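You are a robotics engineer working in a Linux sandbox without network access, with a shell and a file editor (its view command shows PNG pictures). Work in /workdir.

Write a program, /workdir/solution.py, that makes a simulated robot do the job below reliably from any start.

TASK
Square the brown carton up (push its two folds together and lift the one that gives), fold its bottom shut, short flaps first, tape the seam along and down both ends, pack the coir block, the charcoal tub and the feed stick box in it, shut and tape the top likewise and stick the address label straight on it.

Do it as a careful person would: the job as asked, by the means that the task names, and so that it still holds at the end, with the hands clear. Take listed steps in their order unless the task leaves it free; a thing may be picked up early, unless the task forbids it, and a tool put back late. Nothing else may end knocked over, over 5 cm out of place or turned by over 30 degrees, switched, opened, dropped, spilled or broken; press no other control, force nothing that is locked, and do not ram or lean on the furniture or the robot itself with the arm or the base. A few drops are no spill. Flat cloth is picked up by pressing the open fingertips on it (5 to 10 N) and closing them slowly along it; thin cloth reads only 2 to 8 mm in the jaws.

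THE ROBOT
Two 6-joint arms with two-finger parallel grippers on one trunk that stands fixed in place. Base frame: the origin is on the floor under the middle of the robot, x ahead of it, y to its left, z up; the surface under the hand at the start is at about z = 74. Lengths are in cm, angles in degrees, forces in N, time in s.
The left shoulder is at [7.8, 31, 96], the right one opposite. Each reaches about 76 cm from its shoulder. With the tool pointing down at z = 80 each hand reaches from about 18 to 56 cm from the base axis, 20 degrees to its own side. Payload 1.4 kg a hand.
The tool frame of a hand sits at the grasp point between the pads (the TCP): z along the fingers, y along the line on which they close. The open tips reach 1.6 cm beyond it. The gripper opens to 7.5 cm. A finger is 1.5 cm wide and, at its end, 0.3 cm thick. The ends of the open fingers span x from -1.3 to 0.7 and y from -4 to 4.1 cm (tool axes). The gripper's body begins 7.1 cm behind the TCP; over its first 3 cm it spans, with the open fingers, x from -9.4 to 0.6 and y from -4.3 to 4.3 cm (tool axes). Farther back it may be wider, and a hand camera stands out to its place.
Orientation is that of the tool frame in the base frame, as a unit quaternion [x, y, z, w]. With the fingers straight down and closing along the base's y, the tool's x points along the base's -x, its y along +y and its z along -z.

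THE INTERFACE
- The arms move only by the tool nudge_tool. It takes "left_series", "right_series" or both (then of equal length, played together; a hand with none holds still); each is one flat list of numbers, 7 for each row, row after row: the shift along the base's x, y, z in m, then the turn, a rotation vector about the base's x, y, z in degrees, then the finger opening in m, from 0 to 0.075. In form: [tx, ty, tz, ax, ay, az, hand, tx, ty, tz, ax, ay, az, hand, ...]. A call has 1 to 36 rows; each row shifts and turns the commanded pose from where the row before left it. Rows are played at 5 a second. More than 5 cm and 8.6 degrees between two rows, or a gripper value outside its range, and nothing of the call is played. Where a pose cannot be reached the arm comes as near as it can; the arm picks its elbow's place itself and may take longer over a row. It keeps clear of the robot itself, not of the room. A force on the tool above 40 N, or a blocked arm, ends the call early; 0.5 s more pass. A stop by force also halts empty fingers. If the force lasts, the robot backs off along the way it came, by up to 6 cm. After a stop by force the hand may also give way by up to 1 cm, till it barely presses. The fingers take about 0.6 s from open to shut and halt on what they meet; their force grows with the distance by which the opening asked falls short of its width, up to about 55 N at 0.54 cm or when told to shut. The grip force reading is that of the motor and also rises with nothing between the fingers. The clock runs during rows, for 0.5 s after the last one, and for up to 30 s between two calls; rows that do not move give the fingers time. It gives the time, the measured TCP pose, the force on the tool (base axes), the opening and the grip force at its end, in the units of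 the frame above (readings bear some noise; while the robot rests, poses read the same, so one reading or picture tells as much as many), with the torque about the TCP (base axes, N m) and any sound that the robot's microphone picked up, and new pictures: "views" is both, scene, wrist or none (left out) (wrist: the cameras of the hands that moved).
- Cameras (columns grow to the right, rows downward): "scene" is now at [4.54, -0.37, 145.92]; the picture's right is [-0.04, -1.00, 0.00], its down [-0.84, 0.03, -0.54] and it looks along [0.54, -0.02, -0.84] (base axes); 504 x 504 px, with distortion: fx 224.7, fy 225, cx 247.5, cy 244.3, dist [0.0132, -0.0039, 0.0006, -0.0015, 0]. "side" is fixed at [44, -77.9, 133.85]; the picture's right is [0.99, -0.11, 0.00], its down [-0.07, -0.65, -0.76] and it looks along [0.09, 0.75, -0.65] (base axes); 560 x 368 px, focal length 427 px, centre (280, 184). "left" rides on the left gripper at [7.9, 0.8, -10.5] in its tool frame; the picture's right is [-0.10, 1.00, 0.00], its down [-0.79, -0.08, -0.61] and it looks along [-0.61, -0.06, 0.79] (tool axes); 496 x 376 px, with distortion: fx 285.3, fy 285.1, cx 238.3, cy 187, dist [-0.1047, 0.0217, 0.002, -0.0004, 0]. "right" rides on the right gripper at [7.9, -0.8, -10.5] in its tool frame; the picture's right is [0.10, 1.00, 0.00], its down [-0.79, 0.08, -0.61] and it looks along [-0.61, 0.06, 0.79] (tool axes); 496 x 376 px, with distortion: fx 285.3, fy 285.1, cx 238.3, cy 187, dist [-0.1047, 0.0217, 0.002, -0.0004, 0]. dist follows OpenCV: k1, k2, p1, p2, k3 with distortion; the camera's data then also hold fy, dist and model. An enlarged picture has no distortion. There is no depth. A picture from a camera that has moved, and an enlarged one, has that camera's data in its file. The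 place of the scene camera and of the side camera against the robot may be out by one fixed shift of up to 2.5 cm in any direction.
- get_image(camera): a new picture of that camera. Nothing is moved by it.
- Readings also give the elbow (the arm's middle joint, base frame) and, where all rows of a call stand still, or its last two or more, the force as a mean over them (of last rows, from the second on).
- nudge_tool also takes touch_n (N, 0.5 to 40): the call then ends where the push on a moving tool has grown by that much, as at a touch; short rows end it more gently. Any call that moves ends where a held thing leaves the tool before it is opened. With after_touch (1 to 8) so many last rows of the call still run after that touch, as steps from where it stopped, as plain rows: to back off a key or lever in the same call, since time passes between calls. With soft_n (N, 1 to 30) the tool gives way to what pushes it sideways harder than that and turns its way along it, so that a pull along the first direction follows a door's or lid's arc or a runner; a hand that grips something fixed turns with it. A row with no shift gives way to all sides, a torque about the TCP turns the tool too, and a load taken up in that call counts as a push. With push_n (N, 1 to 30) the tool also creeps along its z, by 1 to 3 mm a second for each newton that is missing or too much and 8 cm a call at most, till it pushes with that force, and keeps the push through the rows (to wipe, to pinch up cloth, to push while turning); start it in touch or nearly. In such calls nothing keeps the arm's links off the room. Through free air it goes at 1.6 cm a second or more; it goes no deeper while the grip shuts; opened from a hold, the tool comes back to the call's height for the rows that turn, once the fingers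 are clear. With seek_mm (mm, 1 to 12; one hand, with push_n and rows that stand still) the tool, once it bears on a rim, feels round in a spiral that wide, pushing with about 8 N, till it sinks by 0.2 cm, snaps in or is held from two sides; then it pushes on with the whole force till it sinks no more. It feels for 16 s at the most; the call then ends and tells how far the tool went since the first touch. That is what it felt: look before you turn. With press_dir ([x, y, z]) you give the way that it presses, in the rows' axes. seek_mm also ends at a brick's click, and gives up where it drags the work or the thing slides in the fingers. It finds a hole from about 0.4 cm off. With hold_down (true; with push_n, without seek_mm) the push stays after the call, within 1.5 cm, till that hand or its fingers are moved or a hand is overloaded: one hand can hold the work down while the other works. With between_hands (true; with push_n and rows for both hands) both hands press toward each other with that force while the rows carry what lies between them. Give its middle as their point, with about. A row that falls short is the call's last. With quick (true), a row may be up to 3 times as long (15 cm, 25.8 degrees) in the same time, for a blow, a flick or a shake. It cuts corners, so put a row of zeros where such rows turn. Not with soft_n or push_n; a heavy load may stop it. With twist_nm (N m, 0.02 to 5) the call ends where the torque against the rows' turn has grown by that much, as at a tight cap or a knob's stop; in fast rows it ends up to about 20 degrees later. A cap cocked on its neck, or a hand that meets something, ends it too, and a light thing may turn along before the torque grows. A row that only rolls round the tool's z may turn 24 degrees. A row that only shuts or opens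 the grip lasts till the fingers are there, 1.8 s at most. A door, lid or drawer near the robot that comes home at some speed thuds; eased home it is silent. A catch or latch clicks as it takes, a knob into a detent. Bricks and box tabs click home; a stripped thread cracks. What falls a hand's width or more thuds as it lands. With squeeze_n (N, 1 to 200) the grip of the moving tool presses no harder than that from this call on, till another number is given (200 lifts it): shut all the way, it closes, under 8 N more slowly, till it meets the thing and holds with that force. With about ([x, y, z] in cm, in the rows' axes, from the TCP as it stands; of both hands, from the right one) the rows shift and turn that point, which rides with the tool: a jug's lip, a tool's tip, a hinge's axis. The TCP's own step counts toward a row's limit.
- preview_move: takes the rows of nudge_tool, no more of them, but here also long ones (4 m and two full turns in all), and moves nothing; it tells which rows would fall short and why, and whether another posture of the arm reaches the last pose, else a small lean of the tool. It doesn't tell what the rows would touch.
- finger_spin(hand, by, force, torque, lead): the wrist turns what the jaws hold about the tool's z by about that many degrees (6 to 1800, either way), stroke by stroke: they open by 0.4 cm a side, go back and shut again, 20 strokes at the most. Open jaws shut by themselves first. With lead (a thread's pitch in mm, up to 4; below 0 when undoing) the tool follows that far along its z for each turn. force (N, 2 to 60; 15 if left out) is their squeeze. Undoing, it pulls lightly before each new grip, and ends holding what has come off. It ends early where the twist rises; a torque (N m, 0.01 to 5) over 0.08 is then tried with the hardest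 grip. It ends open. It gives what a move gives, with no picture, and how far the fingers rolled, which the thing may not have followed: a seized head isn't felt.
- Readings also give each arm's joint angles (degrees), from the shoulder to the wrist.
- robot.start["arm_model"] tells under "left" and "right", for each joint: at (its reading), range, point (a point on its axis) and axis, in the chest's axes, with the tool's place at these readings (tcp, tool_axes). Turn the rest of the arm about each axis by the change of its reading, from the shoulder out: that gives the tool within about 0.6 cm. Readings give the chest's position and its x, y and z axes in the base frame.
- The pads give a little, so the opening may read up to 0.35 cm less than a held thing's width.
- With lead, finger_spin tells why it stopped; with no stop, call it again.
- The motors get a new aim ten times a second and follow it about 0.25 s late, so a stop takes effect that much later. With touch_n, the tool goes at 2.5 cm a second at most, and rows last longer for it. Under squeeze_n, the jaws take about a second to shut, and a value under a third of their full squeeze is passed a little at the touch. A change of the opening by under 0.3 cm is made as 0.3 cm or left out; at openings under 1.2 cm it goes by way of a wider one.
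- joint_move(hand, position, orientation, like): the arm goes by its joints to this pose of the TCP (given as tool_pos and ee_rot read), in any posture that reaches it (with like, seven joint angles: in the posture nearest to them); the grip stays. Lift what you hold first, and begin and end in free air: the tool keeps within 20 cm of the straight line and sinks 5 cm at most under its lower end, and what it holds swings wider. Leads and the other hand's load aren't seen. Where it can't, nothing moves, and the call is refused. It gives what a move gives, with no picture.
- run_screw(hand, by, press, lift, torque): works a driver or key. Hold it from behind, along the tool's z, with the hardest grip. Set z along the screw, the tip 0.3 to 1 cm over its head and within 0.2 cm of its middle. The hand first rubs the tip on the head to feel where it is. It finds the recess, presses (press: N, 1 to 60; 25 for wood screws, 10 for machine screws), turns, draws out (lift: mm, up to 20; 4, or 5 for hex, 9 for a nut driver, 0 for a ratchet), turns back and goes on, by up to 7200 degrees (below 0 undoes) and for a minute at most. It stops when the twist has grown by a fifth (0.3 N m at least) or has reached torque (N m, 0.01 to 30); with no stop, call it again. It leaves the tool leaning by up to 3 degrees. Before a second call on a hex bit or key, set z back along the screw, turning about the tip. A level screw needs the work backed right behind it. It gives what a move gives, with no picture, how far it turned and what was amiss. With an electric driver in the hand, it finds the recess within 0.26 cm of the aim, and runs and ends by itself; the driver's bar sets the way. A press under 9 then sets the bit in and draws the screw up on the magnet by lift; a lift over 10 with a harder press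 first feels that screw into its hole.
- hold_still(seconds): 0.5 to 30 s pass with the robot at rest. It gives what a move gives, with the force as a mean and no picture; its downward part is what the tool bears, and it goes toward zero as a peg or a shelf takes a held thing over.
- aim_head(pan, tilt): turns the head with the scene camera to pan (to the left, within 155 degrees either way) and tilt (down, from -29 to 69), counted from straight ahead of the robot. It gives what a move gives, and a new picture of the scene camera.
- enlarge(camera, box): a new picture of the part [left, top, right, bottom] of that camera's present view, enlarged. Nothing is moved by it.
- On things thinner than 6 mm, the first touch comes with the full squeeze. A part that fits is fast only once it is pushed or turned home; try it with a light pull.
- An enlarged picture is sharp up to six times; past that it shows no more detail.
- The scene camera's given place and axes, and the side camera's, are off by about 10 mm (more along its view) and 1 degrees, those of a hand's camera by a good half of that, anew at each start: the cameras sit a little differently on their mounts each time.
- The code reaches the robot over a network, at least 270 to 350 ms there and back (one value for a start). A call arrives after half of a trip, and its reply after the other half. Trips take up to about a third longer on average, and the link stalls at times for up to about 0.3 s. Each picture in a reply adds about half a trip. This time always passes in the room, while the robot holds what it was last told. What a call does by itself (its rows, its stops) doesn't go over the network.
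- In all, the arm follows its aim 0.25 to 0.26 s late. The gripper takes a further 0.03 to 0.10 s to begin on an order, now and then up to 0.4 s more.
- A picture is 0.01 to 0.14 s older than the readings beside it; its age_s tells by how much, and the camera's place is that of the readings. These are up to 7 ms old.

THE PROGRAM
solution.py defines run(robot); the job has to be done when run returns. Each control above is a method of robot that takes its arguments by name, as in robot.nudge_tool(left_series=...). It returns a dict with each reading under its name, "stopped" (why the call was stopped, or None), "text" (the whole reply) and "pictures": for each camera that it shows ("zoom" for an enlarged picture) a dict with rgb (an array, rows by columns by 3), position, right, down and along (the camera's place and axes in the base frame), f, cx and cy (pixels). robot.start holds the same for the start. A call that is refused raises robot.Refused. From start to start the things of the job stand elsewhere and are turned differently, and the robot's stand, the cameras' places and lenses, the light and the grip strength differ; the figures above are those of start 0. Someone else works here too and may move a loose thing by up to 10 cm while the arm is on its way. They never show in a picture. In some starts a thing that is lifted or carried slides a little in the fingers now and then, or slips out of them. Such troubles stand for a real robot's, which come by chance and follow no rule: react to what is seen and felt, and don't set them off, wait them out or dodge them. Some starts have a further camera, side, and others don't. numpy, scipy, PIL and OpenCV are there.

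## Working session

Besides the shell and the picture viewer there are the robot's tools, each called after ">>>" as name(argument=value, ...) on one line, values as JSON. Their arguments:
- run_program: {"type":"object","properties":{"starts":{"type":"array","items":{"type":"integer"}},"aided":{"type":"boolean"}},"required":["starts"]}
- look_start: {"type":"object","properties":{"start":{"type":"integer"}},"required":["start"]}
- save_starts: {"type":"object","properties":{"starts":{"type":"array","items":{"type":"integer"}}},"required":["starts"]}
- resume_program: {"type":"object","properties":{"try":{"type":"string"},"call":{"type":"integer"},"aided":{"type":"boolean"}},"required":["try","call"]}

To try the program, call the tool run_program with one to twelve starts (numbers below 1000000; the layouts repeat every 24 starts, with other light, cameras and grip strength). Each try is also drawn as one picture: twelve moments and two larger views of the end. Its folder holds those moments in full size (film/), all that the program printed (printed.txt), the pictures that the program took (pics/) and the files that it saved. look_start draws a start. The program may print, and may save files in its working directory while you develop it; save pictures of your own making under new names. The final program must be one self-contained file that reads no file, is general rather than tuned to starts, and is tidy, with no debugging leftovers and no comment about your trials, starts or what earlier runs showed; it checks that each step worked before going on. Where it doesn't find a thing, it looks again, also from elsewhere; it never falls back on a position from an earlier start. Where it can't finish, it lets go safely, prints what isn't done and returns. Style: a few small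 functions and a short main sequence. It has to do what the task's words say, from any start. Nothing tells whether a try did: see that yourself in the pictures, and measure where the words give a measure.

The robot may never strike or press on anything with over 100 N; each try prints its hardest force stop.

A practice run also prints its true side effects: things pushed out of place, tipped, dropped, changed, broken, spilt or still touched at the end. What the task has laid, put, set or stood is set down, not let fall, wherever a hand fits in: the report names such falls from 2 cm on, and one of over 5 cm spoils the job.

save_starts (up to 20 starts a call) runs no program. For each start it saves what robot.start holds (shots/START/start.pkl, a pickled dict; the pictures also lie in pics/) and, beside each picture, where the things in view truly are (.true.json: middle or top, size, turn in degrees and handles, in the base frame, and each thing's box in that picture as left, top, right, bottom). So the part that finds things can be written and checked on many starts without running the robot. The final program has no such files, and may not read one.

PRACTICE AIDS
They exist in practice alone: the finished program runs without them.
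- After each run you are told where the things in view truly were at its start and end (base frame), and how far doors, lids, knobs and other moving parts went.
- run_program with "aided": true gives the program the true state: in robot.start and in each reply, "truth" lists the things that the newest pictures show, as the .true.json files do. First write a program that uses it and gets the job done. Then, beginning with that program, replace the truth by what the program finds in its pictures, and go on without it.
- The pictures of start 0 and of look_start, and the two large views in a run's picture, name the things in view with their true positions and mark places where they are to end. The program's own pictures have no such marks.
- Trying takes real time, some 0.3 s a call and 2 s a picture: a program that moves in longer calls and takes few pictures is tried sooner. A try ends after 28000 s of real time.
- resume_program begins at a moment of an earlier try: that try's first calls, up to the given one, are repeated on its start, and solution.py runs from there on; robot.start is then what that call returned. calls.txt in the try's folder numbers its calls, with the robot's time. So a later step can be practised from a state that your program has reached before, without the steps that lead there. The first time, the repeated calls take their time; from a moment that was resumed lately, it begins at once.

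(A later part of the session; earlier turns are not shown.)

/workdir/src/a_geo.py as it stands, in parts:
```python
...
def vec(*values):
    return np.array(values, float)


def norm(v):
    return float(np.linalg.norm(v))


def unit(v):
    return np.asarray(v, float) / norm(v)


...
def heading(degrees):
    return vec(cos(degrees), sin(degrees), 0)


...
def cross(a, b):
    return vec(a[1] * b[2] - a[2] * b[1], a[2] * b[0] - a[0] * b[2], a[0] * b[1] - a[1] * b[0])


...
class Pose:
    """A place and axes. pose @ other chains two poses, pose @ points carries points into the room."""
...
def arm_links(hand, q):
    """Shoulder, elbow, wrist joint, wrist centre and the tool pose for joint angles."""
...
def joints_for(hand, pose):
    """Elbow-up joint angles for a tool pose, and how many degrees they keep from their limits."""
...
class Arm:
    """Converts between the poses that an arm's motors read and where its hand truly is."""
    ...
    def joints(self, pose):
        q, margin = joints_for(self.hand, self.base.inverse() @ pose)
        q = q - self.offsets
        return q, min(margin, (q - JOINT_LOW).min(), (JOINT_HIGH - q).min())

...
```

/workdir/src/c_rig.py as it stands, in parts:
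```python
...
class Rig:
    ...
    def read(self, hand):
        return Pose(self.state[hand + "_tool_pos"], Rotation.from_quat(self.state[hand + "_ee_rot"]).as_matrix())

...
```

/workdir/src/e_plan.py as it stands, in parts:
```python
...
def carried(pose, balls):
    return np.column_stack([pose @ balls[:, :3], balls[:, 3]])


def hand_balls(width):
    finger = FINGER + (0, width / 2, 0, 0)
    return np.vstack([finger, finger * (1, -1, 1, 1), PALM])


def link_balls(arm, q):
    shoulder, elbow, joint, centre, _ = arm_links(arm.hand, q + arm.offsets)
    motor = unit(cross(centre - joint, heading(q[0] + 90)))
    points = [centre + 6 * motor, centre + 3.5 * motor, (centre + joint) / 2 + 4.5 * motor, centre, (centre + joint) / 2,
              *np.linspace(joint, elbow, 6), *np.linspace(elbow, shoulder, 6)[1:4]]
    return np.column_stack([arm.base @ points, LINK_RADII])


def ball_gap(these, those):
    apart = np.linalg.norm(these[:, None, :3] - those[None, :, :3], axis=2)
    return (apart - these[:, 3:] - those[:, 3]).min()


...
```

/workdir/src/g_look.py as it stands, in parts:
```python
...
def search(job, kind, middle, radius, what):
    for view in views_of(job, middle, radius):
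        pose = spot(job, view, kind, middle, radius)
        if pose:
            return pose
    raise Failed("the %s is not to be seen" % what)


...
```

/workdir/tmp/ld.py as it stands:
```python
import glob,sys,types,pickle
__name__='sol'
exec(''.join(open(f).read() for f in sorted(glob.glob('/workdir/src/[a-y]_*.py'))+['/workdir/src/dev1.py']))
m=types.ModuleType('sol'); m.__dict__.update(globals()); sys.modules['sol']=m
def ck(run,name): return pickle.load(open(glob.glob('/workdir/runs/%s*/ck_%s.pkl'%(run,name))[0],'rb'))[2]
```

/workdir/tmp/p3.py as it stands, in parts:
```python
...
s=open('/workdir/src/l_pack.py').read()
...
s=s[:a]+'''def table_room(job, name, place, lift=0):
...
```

```bash
cd /workdir && cat src/j_flaps.py src/l_pack.py src/m_label.py
```

```text
# ---------------------------------------------------------------- folding the flaps

def crease(job, flap):
    """Pinches one flap and bends it inwards as far as the hand can follow."""
    rig, space, carton = job.rig, job.space, job.carton
    long, start = flap[0] in LONG, carton.flaps[flap]
    angles = (82, 78, 74, 70) if long else (55, 50, 45, 40)
    alongs, skews = ((9.5, 8, 5, 0), range(-90, 91, 10)) if long else ((4, 2, 0, -2), range(-40, 41, 10))
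    at = lambda angle: carton.changed(flaps={flap: angle})
    grip = lambda o, angle: flap_grip(at(angle), flap, 6, o[2] * np.sign(o[3]), *o[3:])
    itself, others = Boxes([carton.panels()[flap]]), job.around(carton, without=[flap])

    def rooms(o):
        for angle in np.linspace(o[1], start, 8):
            yield space.room(o[0], grip(o, angle), others, 0.3, touch=(grip(o, angle).pos, 2.5))
        yield itself.gaps(carried(grip(o, start), PALM)).min()
        yield itself.gaps(carried(drawn_back(grip(o, start), 4.5), hand_balls(SHUT))).min() + 1
        for angle, back in product((start, 0.52 * o[1]), (4.5, 2)):
            yield space.room(o[0], drawn_back(grip(o, angle), back), others, 3) + 0.5
    choice = space.best(product(SIDE, angles, alongs, skews, (1, -1)), rooms, "fold a flap",
                        lambda o: (angles[0] - o[1]) / 20 + abs(o[3]) / 150, enough=1.5)
    hand, most = choice[:2]
    job.park(other_hand(hand))
    space.travel(hand, drawn_back(grip(choice, start), 4.5), width=3)
    confirm_carton(job)
    rig.move({hand: grip(choice, start)}, speed=1.5)
    job.pinch(hand)
    rig.move({hand: [grip(choice, angle) for angle in np.linspace(start, most, 9)[1:]]}, speed=1.2, rest=2)
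    rig.move({hand: [grip(choice, angle) for angle in np.linspace(most, 0.52 * most, 4)[1:]]}, speed=1.2)
    rig.set_grip(hand, 2)
    rig.move({hand: drawn_back(grip(choice, 0.52 * most), 4.5)}, speed=1.5)
    job.expect(at(0.5 * most))
    see_carton(job)


def push_flaps(job, walls, end):
    """Both hands push two facing flaps in at once, so that the carton stays where it is."""
    rig, space, carton = job.rig, job.space, job.carton
    if walls == LONG:
        walls = sorted(LONG, key=lambda wall: -carton.wall(wall).axes[0, 2])
    depth, aside, most, force = (6, 0, 108, 0) if walls == SHORT else (5.3, 1.3, 95, 9)
    flaps = {hand: (wall, end) for hand, wall in zip(SIDE, walls)}
    at = lambda angle: carton.changed(flaps={flap: angle for flap in flaps.values()})
    start, turns = min(carton.flaps[flap] for flap in flaps.values()), {}

    def tip(hand, angle, axes, gap=0):
        point = carton.flap(*flaps[hand], angle) @ vec(depth, 0, CARD + 0.25 + gap)
        return placed(point + carton.pose.axes[:, 1] * SIDE[hand] * aside, axes, TIP)
    for hand in SIDE:
        fence = Pose(carton.middle(), carton.pose.axes) @ Pose(-Y * SIDE[hand] * 10), vec(30, 10, 15)
        keys = [(angle, job.around(at(angle), more=[fence])) for angle in np.linspace(most - 8, start - 15, 6)]
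        rooms = lambda axes: (space.room(hand, tip(hand, angle, axes), boxes, SHUT,
                                         touch=(tip(hand, angle, axes) @ TIP, 4)) for angle, boxes in keys)
        turns[hand] = space.best(tool_turns(72, 12), rooms, "push a flap in", lambda axes: 1 + axes[2, 2], 1.5, -0.2)
    for hand in SIDE:
        space.travel(hand, tip(hand, start - 15, turns[hand], 0.4), width=SHUT)
    confirm_carton(job)
    push = lambda hand, angle: job.press(hand, tip(hand, angle, turns[hand]), carton.flap(*flaps[hand], angle).axes[:, 2]
                                         * np.interp(angle, (start, most), (0, -force)))
    rig.move({hand: [push(hand, angle) for angle in np.linspace(start - 10, most, 15)] for hand in SIDE}, speed=0.8, rest=4)
    rig.move({hand: [tip(hand, angle, turns[hand]) for angle in np.linspace(most, 30, 6)] for hand in SIDE}, speed=1.5)
    job.expect(at(0.6 * most - 11))
    see_carton(job)


def overbend(job, flap):
    """Squeezes a short flap down against its own wall, so that it springs back to about level."""
    rig, space, carton = job.rig, job.space, job.carton
    up, out = carton.pose.axes[:, 0] * flap[1], carton.wall(flap[0]).axes[:, 2]
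    across, depth, span, most = cross(up, out), 3.3, 5.3, 146

    def way(o):
        """Down with the outer fingertip well clear of the wall, then in until it is beside it."""
        _, tilt, lean, side, along = o
        axes = rot(across, lean) @ rot(out, tilt) @ tool_axes(-up, across * side)
        inner = TIP - Y * np.sign(axes[:, 1] @ out) * span / cos(lean) / 2
        passed = span * sin(lean) / cos(lean) - 1
        return [placed(carton.flap(*flap).pos + across * along - out * inward + up * height, axes, inner)
                for inward, height in (*zip(repeat(3.5), np.linspace(4.5, passed, 4)), (4.1, -1.6), (4.7, -depth))]
    others = job.around(carton, without=[flap, flap[0]])
    choice = space.best(product(SIDE, range(-40, 41, 8), range(0, 26, 5), (1, -1), (-4, -2, 0, 2, 4)),
                        lambda o: (space.room(o[0], pose, others, span) for pose in way(o)[::-1]),
                        "overbend a short flap", lambda o: abs(o[1]) / 80 + o[2] / 30 + abs(o[4]) / 10, enough=1.5)
    hand, lean, poses = choice[0], choice[2], way(choice)
    job.park(other_hand(hand))
    space.travel(hand, poses[0], width=span / cos(lean))
    confirm_carton(job)
    if not rig.feel(hand, poses, 0.8, 18):
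        raise Failed("the fingers did not get past the wall's edge")
    rig.set_grip(hand, ((depth * sin(180 - most) + CARD) / cos(180 - most) + CARD) / cos(lean), rest=4, squeeze_n=16)
    rig.wait(15)
    rig.set_grip(hand, span / cos(lean), squeeze_n=200)
    rig.move({hand: poses[::-1]}, speed=1.5)
    job.expect(carton.changed(flaps={flap: 90}))
    see_carton(job)


def fold_short_flaps(job, end):
    turn_to(job, 180 + 90 * end)
    flaps = [(wall, end) for wall in SHORT]
    least = lambda: min(job.carton.flaps[flap] for flap in flaps)
    for flap in flaps:
        if end == BOTTOM and job.carton.flaps[flap] < 12:
            crease(job, flap)
    if least() < 38:
        shift_to(job, job.place)
        push_flaps(job, SHORT, end)
    for flap in flaps:
        if 38 <= job.carton.flaps[flap] < 78:
            overbend(job, flap)
    if least() < 78:
        raise Failed("a short flap stands too high")


def fold_long_flaps(job, end):
    turn_to(job, 180 + 90 * end)
    shift_to(job, job.place)
    flaps = [(wall, end) for wall in LONG]
    least = lambda: min(job.carton.flaps[flap] for flap in flaps)
    for flap in flaps:
        if job.carton.flaps[flap] < 22:
            crease(job, flap)
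    if 22 <= least() < 38:
        push_flaps(job, LONG, end)
    if least() < 34:
        raise Failed("a long flap stands too high")


# ---------------------------------------------------------------- packing

# The hand only just fits into the carton, and the short flaps need room to be overbent.
# Per thing: the grasp's offset and tilt; where along the carton it goes in and ends; its place across.
PACKING = {COIR: (2.5, 15, 0, 0, 0.6), FEED: (-2.8, 20, 5.5, 6.6, -1.7), TUB: (0, 11, 2.6, 0.9, -1.6)}
FLOOR, RIM = 0.75, 17.8


def good_grip(name, along, tilt, lean=0):
    """The tool pose on one of the goods, its camera towards the thing's x and raised by the tilt."""
    return Pose((along, 0, SIZES[name][2] - 0.3), rot(X, lean) @ tool_axes(vec(sin(tilt), 0, -cos(tilt)), X))


def good_balls(name):
    radius = SIZES[name].min() / 2
    return np.array([(*(SIZES[name] / 2 - radius) * (x, y, z) + Z * SIZES[name][2] / 2, radius + 0.3)
                     for x in (-1, 0, 1) for y in (-1, 1) for z in (-1, 1)])


def like_poses(name, pose):
    return [pose @ Pose(axes=rot(Z, yaw)) for yaw in range(0, 360, 15 if name == TUB else 180)]


def opening(name):
    return SIZES[name][1] + 2


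def grasp_rooms(job, hand, name, pose):
    boxes = job.space.boxes([name])
    yield job.space.room(hand, pose, boxes, opening(name), touch=(pose.pos - Z * 2, 3.2))
    yield job.space.room(hand, pose + Z * 6, boxes, opening(name))


def take_good(job, hand, name, pose, grip):
    job.park(other_hand(hand))
    pick_up(job, hand, name, pose, grip, good_balls(name), SIZES[name][1], opening(name), 16)


def let_go(job, hand, width):
    job.rig.set_grip(hand, width, squeeze_n=200)
    job.release(hand)


def set_down(job, hand, place):
    name, grip = job.held[hand]
    job.space.travel(hand, place @ grip + Z * 6, speed=3)
    job.rig.move({hand: place @ grip + Z * (0.1 + 2 * abs(grip.axes[2, 1]))}, speed=0.8, rest=1)
    let_go(job, hand, opening(name))
    job.put(name, place)
    job.rig.move({hand: place @ grip + Z * 6}, speed=1.5)
    job.park(hand)
    locate(job, name)


def table_room(job, name, place, lift=0):
    """The room round one of the goods at a place, up to the other things and to where the table is known to be."""
    leftmost = max((home @ box @ (CUBE * half))[:, 1].max() for thing, home in job.homes.items()
                   for box, half in KINDS[thing].boxes)
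    balls = carried(place + Z * lift, good_balls(name))
    return min(job.space.boxes([name, "table"]).gaps(balls).min() - 0.5,
               (balls[:, 0] - balls[:, 3]).min() - job.edge, leftmost - balls[:, 1].max())


def near_places(job, name):
    """Free places on the table where the right hand could take one of the goods as packing needs."""
    grip, rated = good_grip(name, *PACKING[name][:2]), []
    for x, y, yaw in product(np.arange(job.edge + 4, 54, 2), range(12, -16, -2), range(0, 360, 20)):
        place = level(x, y, yaw)
        if job.rig.arms["right"].joints(place @ grip)[1] > 3 and table_room(job, name, place) > 0.6:
            rated.append((min(2.2, table_room(job, name, place), *grasp_rooms(job, "right", name, place @ grip)), place))
    best = max([1.0] + [room for room, _ in rated])
    return [place for room, place in rated if room > best - 0.4]


def drag_clear(job, name):
    """A fingertip presses on one of the goods and draws it out of a place where the fingers can't get round it."""
    rig, space, start = job.rig, job.space, job.places[name]
    room = lambda shift, lift: table_room(job, name, start + shift, lift)
    shifts = [heading(angle) * length for angle, length in product(range(0, 360, 15), (3, 5, 7))]
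    shift = space.best(shifts, lambda shift: (room(shift, 0) + 2, room(shift, 4), 9 * (room(shift / 2, 0) - min(1, room(0, 0))) + 6),
                       "draw the %s clear" % name, lambda shift: norm(shift) / 10, 6)
    way = lambda axes: [touching(start @ (Z * SIZES[name][2]) + shift * part, axes, Z) for part in (0, 0.5, 1)]
    boxes = space.boxes([name])
    hand, axes = space.best(product(SIDE, tips_first(tool_turns(48, 12))),
                            lambda o: (space.room(o[0], pose, boxes, SHUT) for pose in way(o[1])),
                            "draw the %s clear" % name, lambda o: 3 + 3 * o[1][2, 2])
    job.park(other_hand(hand))
    space.travel(hand, drawn_back(way(axes)[0], 2), width=SHUT)
    lower = rig.touch(hand, axes[:, 2], 3.5).pos - way(axes)[0].pos
    rig.move({hand: [job.press(hand, pose + Z * lower[2], unit(shift) * pull - Z * 6)
                     for pose, pull in zip(way(axes), (0, 3, 3))]}, speed=0.6, rest=1)
    rig.move({hand: [rig.pose(hand), rig.pose(hand) + Z * 3]}, speed=1)
    job.put(name, start + shift)
    job.park(hand)
    locate(job, name)


def bring_near(job, name):
    """Sets one of the goods down where the right hand can take it as packing needs."""
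    grasps = [(hand, pose, good_grip(name, 0, tilt, lean), abs(tilt + 10) / 60 + abs(lean) / 25) for hand, pose, tilt, lean
              in product(SIDE, like_poses(name, job.places[name]), range(-55, 11, 8), range(-16, 17, 8))]
    grasps = [(*o[:3], o[3] - min(1.5, *grasp_rooms(job, o[0], name, o[1] @ o[2]))) for o in grasps
              if all(room > 0.5 for room in grasp_rooms(job, o[0], name, o[1] @ o[2]))]
    if not grasps:
        return drag_clear(job, name)
    free = near_places(job, name)
    places = [end for place in free[::1 + len(free) // 30] for end in like_poses(name, place)[::2 if name == TUB else 1]]
    (hand, pose, grip, _), place = job.space.best(
        product(sorted(grasps, key=lambda o: o[3])[:40], places), lambda o: grasp_rooms(job, o[0][0], name, o[1] @ o[0][2]),
        "bring the %s near" % name, lambda o: o[0][3] + norm(o[1].pos - o[0][1].pos) / 60, 1.5)
    take_good(job, hand, name, pose, grip)
    set_down(job, hand, place)


def lean_inside(across, more=0):
    """Leans the hand so that its wrist motor keeps clear of the far flap."""
    return rot(Y, -3.5 * (across + 2.7) - more)


def way_in(carton, name, side, slant):
    """The thing's poses from above the flaps down to its place; side is the end that the hand's camera faces."""
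    _, _, entry, end, across = PACKING[name]
    floor, (_, width, height) = level(*carton.stance()[:3]), SIZES[name]
    stops = [(entry, 0, RIM + 2, slant), (entry, 0, RIM - height, slant / 2), (entry, 0, RIM - height - 5, 0),
             (entry, across, FLOOR + 4.5, 0), (entry, across, FLOOR + 0.9, 0), (end, across, FLOOR + 0.6, 0),
             (end, across, FLOOR, 0)]
    return [floor @ placed(vec(a, s * side, z + height + abs(lean_inside(a, more)[0, 2]) * width / 2),
                           lean_inside(a, more) @ rot(Z, 90 * side), Z * height) for s, a, z, more in stops]


def push_aside(job, side):
    """The shut fingers, still inside the carton, push the coir block against the far wall."""
    floor = level(*job.carton.stance()[:3])
    axes = rot(Z, 90 * side) @ good_grip(COIR, 0, 7).axes
    at = lambda across, height: floor @ Pose((across, 1.2 * side, FLOOR + height), lean_inside(across) @ axes)
    job.rig.move({"right": at(0, 6.5)}, speed=1.5)
    job.rig.set_grip("right", SHUT)
    job.rig.feel("right", [at(-3.6, 6.5), at(-3.6, 3), at(1.8, 3)], 1, 15)
    job.rig.move({"right": [job.rig.pose("right").towards(at(-3.6, 3), 0.25) + Z / 2, at(0, 6.5)]}, speed=1)


def pack(job, name, side):
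    rig, space, grip = job.rig, job.space, good_grip(name, *PACKING[name][:2])
    rooms = lambda pose: grasp_rooms(job, "right", name, pose @ grip)
    locate(job, name)
    for enough in (1, 0.6, 0.3):
        if max(min(rooms(pose)) for pose in like_poses(name, job.places[name])) < enough:
            bring_near(job, name)
    pose = space.best(like_poses(name, job.places[name]), rooms, "take the " + name)
    take_good(job, "right", name, pose, grip)
    width, boxes = SIZES[name][1] + 0.9, space.boxes()
    slant = space.best(range(0, 41, 6), lambda slant: (space.room("right", pose @ grip, boxes, width)
                                                       for pose in way_in(job.carton, name, side, slant)[:2]),
                       "pack the " + name, lambda slant: slant / 40, 1.2, -0.2)
    way = [pose @ grip for pose in way_in(job.carton, name, side, slant)]
    space.travel("right", way[0], speed=3, rest=1)
    confirm_carton(job)
    if not rig.feel("right", way[1:], 1, 15) and rig.pose("right").pos[2] > way[-1].pos[2] + 1.5:
        raise Failed("the %s did not go down into the carton" % name)
    if abs(rig.width("right") - SIZES[name][1]) > 0.6:
        raise Failed("the %s slipped" % name)
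    let_go(job, "right", width)
    rig.move({"right": way[-1] + Z * 2.5}, speed=1.5)
    if name == COIR:
        push_aside(job, side)
    rig.move({"right": way[2::-1]}, speed=1.5)
    see_carton(job)


# ---------------------------------------------------------------- the address label
# The label's frame has x along it, away from the end that sticks out of the feeder.

PEELED = "peeled label"
DROOP = np.array([(4.5 * k - 3, y, -0.7 * k * k, 1) for k in (0, 1, 2) for y in (-3, 3)])


def label_grip(pitch, side, skew):
    """The tool pose that pinches the label's near end by its faces."""
    return placed(X * (1.5 - LABEL_HALF[0]), rot(Z, skew) @ tool_axes(vec(cos(pitch), 0, -sin(pitch)), Y * side), Z * TIP[2])


def label_place(job):
    """Where the poster shows the label: along the middle of one long flap."""
    return seam_frame(job.carton, TOP) @ level(3.2, 0, -90, 0)


def way_down(place, grip):
    """The hand's poses that let the label's drooping end down on the top first, then the rest."""
    return [place @ (grip + vec(ahead, 0, height)) for ahead, height in ((1.5, 8), (1.5, 5.3), (0.7, 4), (0, 2.5), (-0.3, 0.9))]


def take_label(job):
    """The left hand draws the label off its feeder."""
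    locate(job, LABEL)
    rig, space, boxes = job.rig, job.space, job.space.boxes()
    pose = lambda o: job.places[LABEL] @ label_grip(o[0], *o[2:])
    away = lambda o: pose(o) - job.places[LABEL].axes[:, 0] * 10 + Z * 6

    def rooms(o):
        yield space.room("left", pose(o), boxes, 3, touch=(pose(o) @ TIP, 5))
        yield min(space.room("left", at, boxes, 3) for at in (drawn_back(pose(o), 5.5), away(o)))
        for at in way_down(label_place(job), label_grip(*o[1:])):
            yield space.room("left", at, boxes, 1.2, touch=(at @ TIP, 5))
    choice = space.best(product(range(0, 46, 5), (20, 24, 28), (1, -1), range(-30, 31, 10)), rooms, "take the label",
                        lambda o: (abs(o[0] - 10) + o[1] - 20 + abs(o[3])) / 30, 1.5)
    space.travel("left", drawn_back(pose(choice), 5.5), width=3, rest=2)
    confirm(job, "left", LABEL)
    rig.move({"left": [drawn_back(pose(choice), 4), pose(choice)]}, speed=1, rest=2)
    rig.set_grip("left", SHUT)
    rig.move({"left": away(choice)}, speed=0.6, rest=1)
    job.hold("left", PEELED, label_grip(*choice[1:]), DROOP)


def label_is_seen(job):
    place = label_place(job)
    view = job.rig.zoom(around_point(place.pos, 14))
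    sight = Sight(view, job.hidden(view, place.pos, False))
    pixels = view.pixels(place @ [(x, y, 0) for x in np.arange(-4, 4.1, 0.5) for y in np.arange(-2.5, 2.6, 0.5)])
    return np.median(sample(np.maximum(sight.evidence["card"], sight.evidence["rust"]), pixels)) < 0


def fingertip_on_label(job, spots, other=None):
    """A function that gives the right hand's pose on a spot of the label, turned so that it has room on all of these."""
    space, boxes, place = job.space, job.space.boxes(), label_place(job)
    pose = lambda spot, axes: touching(place @ vec(*spot, 0), axes, Z)
    rooms = lambda axes: (space.room("right", pose(spot, axes), boxes, SHUT, other, (pose(spot, axes) @ TIP, 6)) for spot in spots)
    axes = space.best(tool_turns(36, 12), rooms, "press the label on", lambda axes: 4 + 4 * axes[2, 2])
    space.travel("right", pose(spots[0], axes) + Z * 2, width=SHUT)
    lower = Z * (job.rig.touch("right", -Z, 3.5).pos - pose(spots[0], axes).pos)[2]
    return lambda spot, force, height=0: job.press("right", pose(spot, axes) + lower + Z * height, -Z * force)


def lay_label(job):
    """Lays the label on the top; the right fingertips hold it while the left ones slip out."""
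    rig, place = job.rig, label_place(job)
    if "left" not in job.held and not label_is_seen(job):
        take_label(job)
    if "left" in job.held:
        way = way_down(place, job.held["left"][1])
        job.space.travel("left", way[0], speed=3, rest=2)
        confirm_carton(job)
        job.release("left")
        rig.move({"left": way[1:]}, speed=0.6, rest=1)
        fingertip = fingertip_on_label(job, [(2, 0)], job.space.other("right"))
        rig.move({"right": fingertip((2, 0), 9)}, speed=0.6, rest=1)
        rig.set_grip("left", 1.2)
        rig.move({"left": [way[-1] + place.axes @ vec(-5, 0, 2), way[-1] + place.axes @ vec(-9, 0, 4.5)]}, speed=0.6)
        rig.move({"right": fingertip((2, 0), 0, 3)}, speed=1)
    see_carton(job)
    if not label_is_seen(job):
        raise Failed("the label is not on the carton")


def press_label(job):
    """Dabs the label down all over; wiping would drag the carton."""
    spots = list(product((0, -2.4, -4.8, 2.4, 4.8), (0, -2.9, 2.9)))
    fingertip = fingertip_on_label(job, spots)
    dabs = [fingertip(spot, *state) for spot in spots for state in ((0, 1.8), (9, 0), (9, 0), (0, 1.8))]
    job.rig.move({"right": [fingertip(spots[0], 0, 1.8)] + dabs + [dabs[-1] + Z * 2]}, speed=1.2)
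    job.park()
    if not label_is_seen(job):
        raise Failed("the label is not on the carton")
```

>>> run_program(starts=[0], aided=true)

```text
start 0: the program ran to its end; ended at 188 s after 288 calls; force stops 0; side effects: none; picture: runs/083_start0/film.png
truly, at the start (base frame, cm): coir block middle [48.6, 3.6, 75.8], turned 7.0 degrees; brown carton inside top [40.8, -13.5, 81.8], turned -93.0 degrees; charcoal tub middle [68.4, -2.0, 76.8], turned -6.0 degrees; feed stick box middle [50.8, 15.9, 75.5], turned -97.0 degrees; address label middle [62.9, 12.0, 81.5], turned -83.0 degrees; brown carton back bottom flap middle [35.5, -28.2, 75.1], turned to 0.0 degrees (shut 90.0, open 0.0); brown carton front bottom flap middle [36.3, -13.2, 74.2], turned to 0.0 degrees (shut 90.0, open 0.0); brown carton right bottom flap middle [35.7, -31.7, 74.4], turned to -0.0 degrees (shut 90.0, open 0.0); brown carton left bottom flap middle [36.9, -9.7, 74.8], turned to 0.0 degrees (shut 90.0, open 0.0); brown carton back wall middle [44.4, -28.7, 75.1], turned to 178.0 degrees (shut 90.0, open 0.0); brown carton right wall middle [44.1, -32.2, 74.4], turned to 2.0 degrees (shut 90.0, open 0.0); brown carton left wall middle [45.4, -10.2, 74.8], turned to 2.0 degrees (shut 90.0, open 0.0); brown carton back top flap middle [53.2, -29.2, 75.1], turned to 0.0 degrees (shut 90.0, open 0.0); brown carton front top flap middle [54.1, -14.2, 74.2], turned to 0.0 degrees (shut 90.0, open 0.0); brown carton left top flap middle [53.9, -10.7, 74.8], turned to 0.0 degrees (shut 90.0, open 0.0); green tape gun middle [46.9, -49.0, 76.9], turned 5.0 degrees
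truly, at the end (base frame, cm): coir block middle [48.6, 3.6, 75.8], turned 7.0 degrees; brown carton inside top [40.8, -13.5, 81.8], turned -93.0 degrees; charcoal tub middle [68.4, -2.0, 76.8], turned -6.0 degrees; feed stick box middle [50.8, 15.9, 75.5], turned -97.0 degrees; address label middle [62.9, 12.0, 81.5], turned -83.0 degrees; brown carton left wall middle [45.4, -10.2, 74.8], turned to 2.0 degrees (shut 90.0, open 0.0); brown carton left top flap middle [53.9, -10.7, 74.8], turned to 0.0 degrees (shut 90.0, open 0.0); brown carton left bottom flap middle [36.9, -9.7, 74.8], turned to 0.0 degrees (shut 90.0, open 0.0); brown carton front top flap middle [54.1, -14.2, 74.2], turned to 0.0 degrees (shut 90.0, open 0.0); brown carton front bottom flap middle [36.3, -13.2, 74.2], turned to 0.0 degrees (shut 90.0, open 0.0); brown carton back wall middle [44.4, -28.7, 75.1], turned to 178.0 degrees (shut 90.0, open 0.0); brown carton back top flap middle [53.2, -29.2, 75.1], turned to 0.0 degrees (shut 90.0, open 0.0); brown carton back bottom flap middle [35.5, -28.2, 75.1], turned to 0.0 degrees (shut 90.0, open 0.0); label feeder middle [65.5, 12.3, 77.7], turned -83.0 degrees; brown carton right wall middle [44.1, -32.2, 74.4], turned to 2.0 degrees (shut 90.0, open 0.0); brown carton right bottom flap middle [35.7, -31.7, 74.4], turned to -0.0 degrees (shut 90.0, open 0.0)
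truly, parts that move: brown carton back bottom flap turns from 90 (shut) to 0 (open) degrees: 0 at the start, 0 to 0 on the way, 0 at the end; brown carton front bottom flap turns from 90 (shut) to 0 (open) degrees: 0 at the start, 0 to 0 on the way, 0 at the end; brown carton right bottom flap turns from 90 (shut) to 0 (open) degrees: -0 at the start, -0 to -0 on the way, -0 at the end; brown carton left bottom flap turns from 90 (shut) to 0 (open) degrees: 0 at the start, 0 to 0 on the way, 0 at the end; brown carton back wall turns from 90 (shut) to 0 (open) degrees: 178 at the start, 178 to 178 on the way, 178 at the end; brown carton right wall turns from 90 (shut) to 0 (open) degrees: 2 at the start, 2 to 2 on the way, 2 at the end; brown carton left wall turns from 90 (shut) to 0 (open) degrees: 2 at the start, 2 to 2 on the way, 2 at the end; brown carton back top flap turns from 90 (shut) to 0 (open) degrees: 0 at the start, 0 to 0 on the way, 0 at the end
step 0 ok troubles 0 real 188
```

```bash
cd /workdir && cp tmp/e0.py tmp/e.py && cat tmp/lay.py && python - <<'E'
import pickle,collections,re
D=pickle.load(open('runs/083_start0/prev.pkl','rb'))
print(len(D))
c=collections.Counter(re.sub(r'[-\d.]+','#',t)[:300] for _,_,t in D)
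for k,v in c.most_common(8): print(v,repr(k))
for _,_,t in D:
    if 'other arm' in t: print(t); break
E
```

```text
exec(open('/workdir/tmp/ld.py').read())
import json
def truth(s):
    t={}
    for f in glob.glob(f'/workdir/shots/{s}/pics/*.true.json'):
        d=json.load(open(f)); d=d if isinstance(d,list) else d.get('things',d)
        for x in d: t[x['name']]=x
    return t
def start(s): return pickle.load(open(f'/workdir/shots/{s}/start.pkl','rb'))
def views(run): return pickle.load(open(glob.glob('/workdir/runs/%s/views.pkl'%run)[0],'rb'))
def dset(s): return views('07[01]_start%d'%s)
def tagged(V,tag): return [v for v in V if v.tag==tag]
def mont(ims,cols,scale=1,out='/workdir/tmp/a.png'):
    ims=[cv2.resize(i if i.ndim==3 else cv2.cvtColor(i,cv2.COLOR_GRAY2RGB),None,fx=scale,fy=scale,interpolation=cv2.INTER_AREA) for i in ims]
    h=max(i.shape[0] for i in ims); w=max(i.shape[1] for i in ims); o=np.zeros((h*-(-len(ims)//cols),w*cols,3),np.uint8)
    for k,i in enumerate(ims): o[k//cols*h:k//cols*h+i.shape[0],k%cols*w:k%cols*w+i.shape[1]]=i
    cv2.imwrite(out,o[...,::-1])
270
227 'every row is in reach'
13 'right hand would fall short: row #, #, #, # (row #: the arm would meet the other arm; short by # cm and # degrees; another posture of the arm reaches the last pose)'
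11 'right hand would fall short: row #, #, # (row #: the arm would meet the other arm; short by # cm and # degrees; another posture of the arm reaches the last pose)'
8 'right hand would fall short: row # (row #: the arm would meet the other arm; short by # cm and # degrees; another posture of the arm reaches the last pose)'
8 'right hand would fall short: row #, # (row #: the arm would meet the other arm; short by # cm and # degrees; another posture of the arm reaches the last pose)'
3 'left hand would fall short: row #, #, #, #, #, #, #, # (row #: joint # at its end (# is at the shoulder); short by # cm and # degrees; another posture of the arm reaches the last pose)'
right hand would fall short: row 5 (row 5: the arm would meet the other arm; short by 1.2 cm and 3.0 degrees; another posture of the arm reaches the last pose)
```

```bash
cd /workdir && cat > tmp/t5.py <<'E'
exec(open('/workdir/tmp/lay.py').read())
import re
D=pickle.load(open('runs/083_start0/prev.pkl','rb'))
def segd(a,b,c,d):
    t=np.linspace(0,1,25)[:,None]; return np.linalg.norm((a+(b-a)*t)[:,None]-(c+(d-c)*t)[None],axis=2).min()
def skel(h,P):
    q=joints_for(h,P)[0]; s,e,j,c,T=arm_links(h,q)
    return dict(upper=(s,e),fore=(e,j),wr=(j,c),hand=(c,T@vec(-4.4,0,-7)),fing=(T@vec(0,0,-7),T.pos),cam=(T@vec(0,0,-11),T@vec(8,0,-11)),rail=(T@vec(-4.4,-4,-7.5),T@vec(-4.4,4,-7.5)))
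rows=[]
for P,G,t in D:
    if 'left hand' in t: continue
    m=re.search(r'row ([\d, ]+) \(',t); bad=[int(x) for x in m.group(1).split(',')] if m else []
    L=skel('left',Pose(*P)); A=Arm('left'); B=Arm('right')
    for k,g in enumerate(G):
        R=skel('right',Pose(*g)); d={(a,b):segd(*L[a],*R[b]) for a in L for b in R}
        lb=np.vstack([carried(Pose(*P),hand_balls(0)),link_balls(A,A.joints(Pose(*P))[0])]); rb=np.vstack([carried(Pose(*g),hand_balls(2.2)),link_balls(B,B.joints(Pose(*g))[0])])
        d['balls']=ball_gap(lb,rb)
        rows.append((k+1 in bad,k,d))
pickle.dump(rows,open('tmp/rows.pkl','wb'))
y=np.array([r[0] for r in rows]); print(len(y),y.sum(),np.bincount([r[1] for r in rows if r[0]]))
for key in rows[0][2]:
    v=np.array([r[2][key] for r in rows]); thr=np.sort(v); err=[((v<=t)!=y).sum() for t in thr]; i=int(np.argmin(err))
    if err[i]<y.sum()*.9: print(key,'thr %.1f err %d'%(thr[i],err[i]),'max bad %.1f min good %.1f'%(v[y].max(),v[~y].min()))
E
python tmp/t5.py
```

```text
2136 109 [ 0  0  0 12 40 27 17 13]
```

```bash
cd /workdir && cat > tmp/t6.py <<'E'
import pickle,numpy as np
rows=pickle.load(open('tmp/rows.pkl','rb')); y=np.array([r[0] for r in rows])
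for key in rows[0][2]:
    v=np.array([r[2][key] for r in rows])
    if v.min()<15: print(key,'bad',np.percentile(v[y],[0,10,50,90,100]).round(1),'good',np.percentile(v[~y],[0,1,5,20]).round(1))
E
python tmp/t6.py; python - <<'E'
exec(open('/workdir/tmp/lay.py').read())
import re
D=pickle.load(open('runs/083_start0/prev.pkl','rb'))
for i,(P,G,t) in enumerate(D[:135]):
    P=Pose(*P); m=re.search(r'row ([\d, ]+) \(',t)
    if 'other' in t or i%6==0: print(i,P.pos.round(0),P.axes[:,2].round(2),'cam',P.axes[:,0].round(2),joints_for('left',P)[0].round(0),m.group(1) if m else '',re.findall(r'short by ([\d.]+)',t))
E
```

```text
('upper', 'hand') bad [11.7 13.4 14.7 19.7 21.7] good [11.4 12.9 14.6 17. ]
('upper', 'fing') bad [ 9.9 15.9 18.2 22.2 25. ] good [10.9 14.  16.7 20. ]
('upper', 'rail') bad [10.5 12.2 13.9 17.1 19.2] good [11.  12.4 13.8 16. ]
('fore', 'hand') bad [10.4 10.9 11.9 14.6 17.4] good [10.2 10.8 11.6 13.1]
('fore', 'fing') bad [ 6.7  7.7  9.1 11.2 13.9] good [ 7.1  7.8  8.5 10. ]
('fore', 'rail') bad [ 9.9 10.5 11.6 13.2 15.2] good [10.  10.7 11.5 12.7]
('wr', 'hand') bad [16.3 17.9 20.7 22.8 29.2] good [11.5 13.2 15.4 17.6]
('wr', 'fing') bad [ 9.1 10.7 13.2 15.3 21.4] good [ 7.6  8.3  9.5 11.3]
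('wr', 'rail') bad [16.7 18.1 20.5 22.7 28.9] good [11.8 13.1 15.  17.4]
('hand', 'fing') bad [13.8 15.2 17.4 19.8 24.8] good [ 8.1 10.  11.7 14.1]
('fing', 'fing') bad [16.  18.6 21.7 24.3 26.3] good [11.2 13.  14.7 17.6]
('cam', 'hand') bad [15.4 19.2 24.9 30.1 32.9] good [12.6 13.9 16.6 20.5]
('cam', 'fing') bad [ 7.7 12.5 18.3 22.2 25. ] good [ 6.1  7.3 10.1 13.9]
('cam', 'cam') bad [13.8 15.3 21.  27.3 29.9] good [10.4 11.9 13.8 18.4]
('cam', 'rail') bad [15.  18.6 24.1 30.1 32.9] good [12.2 13.4 15.6 19.4]
('rail', 'fing') bad [12.4 15.7 20.  23.6 25.9] good [ 8.5 10.1 12.  15. ]
balls bad [1.5 1.7 2.8 4.7 7.9] good [1.5 1.8 2.4 3.6]
0 [ 46. -13.  79.] [-0.   -0.73 -0.68] cam [-0.97  0.16 -0.17] [-36.  68.  56.  25.  37. -33.]  []
6 [ 45. -13.  78.] [ 0.09 -0.85 -0.52] cam [-0.99 -0.11  0.  ] [-34.  65.  79. -10.  41. -59.]  []
12 [44. -8. 80.] [-0.4  -0.64 -0.66] cam [ 0.55  0.41 -0.73] [-35.  67.  48.  62.  49. 100.]  []
18 [41. -8. 78.] [ 0.24 -0.79 -0.57] cam [-0.91  0.02 -0.41] [-36.  48. 107. -24.  30. -37.]  []
19 [ 44. -12.  80.] [-0.28 -0.54 -0.8 ] cam [ 0.81  0.32 -0.5 ] [-41.  65.  49.  55.  36. 108.] 5 ['1.2']
24 [43. -9. 79.] [ 0.   -0.74 -0.68] cam [-0.97  0.16 -0.18] [-33.  56.  78.  15.  38. -30.]  []
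30 [ 43. -12.  77.] [ 0.22 -0.77 -0.59] cam [-0.78  0.22 -0.58] [-39.  54.  93. -16.  27. -21.]  []
36 [ 46. -14.  79.] [-0.06 -0.87 -0.48] cam [-0.99  0.13 -0.11] [-33.  73.  57.   9.  50. -42.]  []
42 [40. -7. 76.] [ 0.01 -0.82 -0.57] cam [ 0.82  0.33 -0.46] [-40.  46. 117. -26.  39.  90.]  []
48 [40. -2. 78.] [ 0.23 -0.8  -0.56] cam [-0.59  0.34 -0.73] [-32.  39. 120. -27.  34.  -2.]  []
53 [43. -4. 82.] [-0.06 -0.04 -1.  ] cam [-0.3  -0.95  0.06] [ -36.   56.   58.   67.    4. -108.] 4, 5 ['0.3']
54 [45. -3. 81.] [-0.17 -0.57 -0.8 ] cam [-0.95  0.32 -0.03] [-29.  69.  44.  58.  36. -12.]  []
60 [46. -4. 79.] [-0.23 -0.82 -0.52] cam [-0.96  0.29 -0.04] [-25.  72.  53.  41.  58. -14.]  []
66 [41. -2. 79.] [-0.11 -0.87 -0.49] cam [ 0.54  0.36 -0.76] [-29.  42. 112.  -7.  54.  80.]  []
72 [45. -3. 81.] [-0.4  -0.65 -0.65] cam [ 0.35  0.55 -0.76] [-29.  64.  51.  67.  49.  94.]  []
78 [45. -7. 79.] [ 0.09 -0.86 -0.5 ] cam [-0.85  0.2  -0.49] [-30.  54.  92. -12.  44. -21.]  []
80 [47. -8. 80.] [-0.16 -0.73 -0.67] cam [-0.85  0.44 -0.27] [-30.  79.  30.  53.  45.  -3.] 5 ['1.1']
84 [45. -3. 81.] [-0.17 -0.73 -0.66] cam [-0.66  0.58 -0.47] [-28.  59.  65.  40.  46.  17.]  []
90 [46. -6. 80.] [ 0.09 -0.34 -0.94] cam [-0.58 -0.78  0.22] [-33.  55.  71.  38.  13. -90.]  []
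93 [48. -7. 80.] [-0.01 -0.59 -0.81] cam [-0.96  0.23 -0.15] [-31.  72.  38.  50.  31. -20.] 5, 6 ['3.3']
96 [47. -6. 80.] [ 0.11 -0.36 -0.93] cam [-0.95 -0.31  0.  ] [-34.  61.  57.  45.  13. -54.]  []
98 [ 48. -11.  77.] [ 0.24 -0.79 -0.56] cam [-0.97 -0.18 -0.17] [-32.  63.  80. -11.  33. -52.] 4, 5 ['0.7']
99 [48. -6. 78.] [-0.29 -0.81 -0.5 ] cam [ 0.7   0.18 -0.69] [-28.  61.  70.  34.  59. 110.] 1, 2, 3, 4, 5, 6, 7, 8 ['3.7']
101 [ 49. -11.  78.] [ 0.15 -0.68 -0.71] cam [-0.94 -0.33  0.12] [-32.  66.  65.  14.  30. -63.] 4, 5, 6 ['0.6']
102 [ 49. -10.  78.] [ 0.14 -0.69 -0.71] cam [-0.95  0.12 -0.3 ] [-33.  65.  62.  18.  30. -29.] 4, 5 ['1.0']
104 [ 49. -10.  78.] [-0.12 -0.86 -0.5 ] cam [ 0.27  0.45 -0.85] [-33.  63.  70.  10.  52.  59.] 5 ['0.4']
108 [47. -7. 79.] [-0.1  -0.87 -0.48] cam [ 0.01  0.49 -0.87] [-30.  55.  83.   7.  54.  46.]  []
111 [47. -6. 81.] [-0.27 -0.56 -0.78] cam [ 0.63  0.51 -0.58] [-34.  65.  47.  61.  38. 100.] 1, 2, 3, 4, 5, 6, 7, 8 ['1.9']
114 [46. -7. 77.] [ 0.25 -0.8  -0.55] cam [-0.93 -0.35  0.08] [-29.  57.  97. -22.  35. -68.]  []
116 [ 51. -11.  79.] [-0.08 -0.87 -0.48] cam [-0.51  0.45 -0.73] [-31.  75.  45.  22.  52.  12.] 5, 6, 7, 8 ['3.5']
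120 [ 48. -11.  77.] [ 0.24 -0.79 -0.57] cam [-0.92  0.01 -0.4 ] [-33.  61.  81. -10.  32. -35.] 4, 5 ['0.6']
123 [47. -6. 80.] [-0.27 -0.55 -0.79] cam [ 0.81  0.3  -0.5 ] [-34.  61.  56.  57.  38. 117.] 1, 2, 3, 4, 5, 6, 7, 8 ['2.1']
126 [46. -6. 80.] [-0.05 -0.74 -0.67] cam [-0.18  0.67 -0.72] [-33.  54.  75.  23.  40.  38.]  []
131 [48. -7. 80.] [-0.03 -0.39 -0.92] cam [-0.79 -0.55  0.26] [-31.  75.  32.  63.  21. -70.] 5, 6 ['3.3']
132 [46. -6. 79.] [-0.06 -0.73 -0.68] cam [ 0.1   0.67 -0.73] [-33.  52.  81.  20.  40.  54.]  []
```

```bash
cd /workdir && cat > tmp/t7.py <<'E'
exec(open('/workdir/tmp/lay.py').read())
import re
from scipy.optimize import minimize
D=pickle.load(open('runs/083_start0/prev.pkl','rb'))
def frames(h,P):
    q=joints_for(h,P)[0]; s,e,j,c,T=arm_links(h,q); side=heading(q[0]+90)
    F=lambda a,b: Pose(a,np.column_stack([unit(b-a),side,cross(unit(b-a),side)]))
    return dict(upper=F(s,e),fore=F(e,j),wr=F(j,c),tool=T)
L=[];R=[];y=[]
for P,G,t in D:
    if 'left hand' in t: continue
    m=re.search(r'row ([\d, ]+) \(',t); bad=[int(x) for x in m.group(1).split(',')] if m else []
    l=frames('left',Pose(*P))
    for k,g in enumerate(G): L.append(l); R.append(frames('right',Pose(*g))); y.append(k+1 in bad)
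y=np.array(y)
arr=lambda S,k:(np.array([s[k].pos for s in S]),np.array([s[k].axes for s in S]))
rng=np.random.default_rng(0)
for a in('upper','fore','wr'):
  for b in('tool','wr'):
    pa,Aa=arr(L,a); pb,Ab=arr(R,b)
    dist=lambda v: np.linalg.norm(pa+Aa@v[:3]-pb-Ab@v[3:6],axis=1)
    def loss(v):
        z=(dist(v)-v[6])*np.where(y,1,-1)*2; return np.logaddexp(0,z).sum()+.02*(v[1:3]**2).sum()+.01*v[6]**2
    best=min((minimize(loss,np.r_[rng.uniform(0,25),rng.normal(size=5)*5,8]) for _ in range(5)),key=lambda r:r.fun)
    print(a,b,best.x.round(1),'loss %.0f'%best.fun,'err',((dist(best.x)<best.x[6])!=y).sum())
E
python tmp/t7.py
```

```text
upper tool [ 28.6 -15.6   1.    3.6  -1.2 -29.1  19.7] loss 201 err 75
upper wr [ 27.6 -10.6  -0.9  -1.2   3.2  -5.6  19.7] loss 204 err 88
fore tool [  3.8 -19.6   1.3   6.   -2.1 -26.2  15. ] loss 193 err 63
fore wr [  3.  -11.9  -0.1  -0.9   1.9  -6.7  18.3] loss 197 err 78
wr tool [-10.3 -10.9 -10.5  25.1  -8.  -30.1  38.4] loss 339 err 103
wr wr [-19.7   7.  -18.6 -16.2   1.9  -9.9  52. ] loss 416 err 103
```

```bash
cd /workdir && cat >> tmp/t7.py <<'E'
print('two spheres')
pa,Aa=arr(L,'fore'); pb,Ab=arr(R,'tool')
for trial in range(2):
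    def dist(v):
        # capsule on left forearm against two spheres of the right tool
        out=[]
        for k in range(2):
            p=pb+Ab@v[4*k:4*k+3]; loc=np.einsum('nij,ni->nj',Aa,p-pa); 
            x=np.clip(loc[:,0],v[8],v[9]); out.append(np.linalg.norm(loc-np.c_[x,0*x+v[10],0*x+v[11]],axis=1)-v[4*k+3])
        return np.min(out,0)
    loss=lambda v: np.logaddexp(0,dist(v)*np.where(y,1,-1)*3).sum()+.05*(v[10]**2+v[11]**2+v[3]**2+v[7]**2)
    best=min((minimize(loss,np.r_[rng.normal(size=3)*6+(0,0,-8),8,rng.normal(size=3)*6+(0,0,-8),8,0,rng.uniform(2,25),0,0]) for _ in range(8)),key=lambda r:r.fun)
    print(best.x.round(1),'loss %.0f'%best.fun,'err',((dist(best.x)<0)!=y).sum())
E
sed -i 's/^for a in(.upper.,.fore.,.wr.):/for a in():/' tmp/t7.py; python tmp/t7.py
```

```text
two spheres
[ -7.   -5.1 -11.8   1.3   3.3  -0.7 -22.7  15.6   3.4   4.  -14.4   1.5] loss 219 err 58
[  9.4  -2.6 -12.4   0.    4.4  -1.6 -24.5  15.8   3.2   3.7 -16.4   1.6] loss 229 err 58
```

```bash
cd /workdir && for s in 0 1 2 3 4 5 7; do echo == $s; grep "strip" runs/082_start$s/log.txt; done; grep "roll \[\|centre" runs/082_start3/trace.txt | sed -n 12,32p; echo; grep "roll \[\|centre" runs/082_start1/trace.txt | sed -n 14,32p
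```

```text
== 0
    strip  . [+1.3] . r . . . r r . [-0.3] r [?] rr [+0.2] r [+0.1] rr [-0.1] rr . r . . r r | r S .
== 1
    strip  . [-0.9] . r r . . . . r . . [-0.0] r [-0.1] r [+0.1] r [-0.1] rr [+0.2] rr . . . . r . | . SrS .
    strip  . [-1.0] . r r . . r . . r . [+0.2] r [-0.2] rr [+0.1] r [-0.1] rr [+0.4] rr r . . . r r | r S .
== 2
    strip  . [-0.4] . r r . . . r r . [-0.3] r [+0.1] rr [+0.2] r [+0.0] rr [+0.3] rr . r . . r r | r S .
    strip  . [-0.3] . r r . . . r r . [-0.3] r [+0.0] rr [+0.2] r [-0.0] rr [+0.3] rr r . . . r r | . S .
== 3
    strip  . [-0.3] . r r . . r . r . . [-0.4] r [-0.1] rr [-0.0] r [-0.1] rr [+0.2] rr r . . . . . | rS . . . .
== 4
    strip  . [-0.5] . r r . . . r r . . [+0.0] r [-0.2] rr [+0.0] r [-0.0] r [-0.1] rrr . r . . r r | r S .
    strip  . [-0.5] . r r . . r . . r . [+0.0] r [-0.2] rr [-0.0] r [-0.1] rr [+0.1] rr . r . . r r | r S .
== 5
    strip  . [-0.9] . r r . . r . r . . [-0.1] r [-0.2] rr [-0.0] r [+0.0] rr [+0.1] rr r . . . . r | rS . . . .
    strip  . [-0.6] . r r . . r . r . . [-0.3] r [-0.3] rr [+0.2] r [+0.1] rr [+0.1] rr r . . . . . . . r . | . . S .
    strip  . [-0.7] . r r . . r . r . . [-0.2] r [-0.4] rr [+0.1] r [+0.1] rr [-0.0] rr . . r . . r | r S .
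== 7
    strip  . [+0.8] . r r . . . r . r [-0.1] r [-0.1] rr [+0.3] r [-0.1] rr [+0.1] rr . r . . r r | Sr S .
    strip  . [-0.3] . r r . . r . r . [-0.4] rr [+0.3] rr [+0.1] r [+0.2] rr [-0.0] rr r . . . r r | r S .
      roll [-11.1   1.2 -25.    1.   -7. ] -> [ -0.6 -10.    0.7] F[ 0. -3.  1.] .
      centre -0.35
      roll [ -8.    1.2 -12.    1.  -10. ] -> [-0.7 -6.7  0.4] F[ 0. -3.  5.] r
      centre -0.05
      roll [ -4.    1.2   0.    1.  -10. ] -> [-0.7 -2.7  0.3] F[-0. -1.  2.] rr
      centre -0.00
      roll [  0.    1.2   0.    1.  -10. ] -> [-0.7  1.   0.2] F[ 1. -1.  6.] r
      centre -0.05
      roll [  4.    1.2  20.    1.  -10. ] -> [-0.5  4.7  0.1] F[ 1. -1.  6.] rr
      centre 0.25
      roll [ 8.5  1.2 45.   1.  -6. ] -> [-0.2  9.6  0.2] F[-2. -2. -3.] rr
      roll [ 9.2  1.2 45.   1.  -6. ] -> [-0.2 10.4  0.2] F[-1. -1. -2.] r
      roll [ 9.9  1.2 45.   1.  -6. ] -> [-0.2 10.9  0.1] F[-2. -2. -2.] .
      roll [10.6  1.2 45.   1.  -6. ] -> [-0.2 12.4 -0.5] F[-1. -2. -4.] .
      roll [11.3  1.2 45.   1.  -6. ] -> [-0.2 13.4 -0.6] F[-1. -2. -4.] .
      roll [12.1 -1.3 45.  -4.5  0. ] -> [ 0.3 11.8 -0.5] F[ 0.  3. -0.] .
      roll [12.1 -3.3 45.  -4.5  0. ] -> [ 0.5 12.  -2.3] F[-5. -2. -2.] .
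      roll [12.1 -4.8 45.  -4.5  0. ] -> [ 0.4 11.9 -3.7] F[-0.  1.  3.] rS
      roll [12.1 -4.8 35.  -4.5  0. ] -> [ 0.9 12.1 -3.7] F[ 2.  7. -2.] .
      roll [12.1 -4.8 25.  -4.5  0. ] -> [ 1.3 12.4 -3.4] F[ 3.  6. -1.] .
      roll [12.1 -4.8 15.  -4.5  0. ] -> [ 1.7 12.7 -3.1] F[1. 7. 1.] .

      roll [ -8.    1.2 -12.    1.  -10. ] -> [-0.5 -6.8  0.6] F[ 1. -3.  4.] r
      centre -0.05
      roll [ -4.    1.2   0.    1.  -10. ] -> [-0.4 -2.6  0.6] F[ 0. -2.  6.] r
      centre 0.10
      roll [  0.    1.2   0.    1.  -10. ] -> [-0.4  0.9  0.6] F[ 0. -2.  6.] r
      centre -0.05
      roll [  4.    1.2  20.    1.  -10. ] -> [-0.2  4.4  0.4] F[-1.  0.  4.] rr
      centre 0.25
      roll [ 8.5  1.2 45.   1.  -6. ] -> [-0.1  9.4  0.3] F[-2. -2. -2.] rr
      roll [ 9.2  1.2 45.   1.  -6. ] -> [-0.1 10.2  0.3] F[-1. -2. -2.] .
      roll [ 9.9  1.2 45.   1.  -6. ] -> [-0.1 10.9  0.3] F[-2. -1. -1.] .
      roll [10.6  1.2 45.   1.  -6. ] -> [-0.  12.6 -0.3] F[-1. -1. -1.] .
      roll [11.3  1.2 45.   1.  -6. ] -> [-0.  13.4 -0.6] F[-0. -1. -5.] .
      roll [12.1 -1.3 45.  -4.5  0. ] -> [ 0.4 11.8 -0.4] F[-3.  4. -2.] r
      roll [12.1 -3.3 45.  -4.5  0. ] -> [ 1.6 11.4 -0.3] F[-0.  6.  8.] .
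      roll [12.1 -4.8 45.  -4.5  0. ] -> [ 2.5 11.4 -0.4] F[-2.  9. 13.] .
      roll [12.1 -4.8 35.  -4.5  0. ] -> [ 1.2 12.1 -3.5] F[-1.  7. -2.] SrS
      roll [16.1  3.  35.   0.   0. ] -> [ 0.3 16.4  3.3] F[-0. -2. -4.] .
      roll [-15.    2.5 -25.    0.    0. ] -> [ -0.1 -15.2   2.6] F[ 0. -1. -6.] .
```

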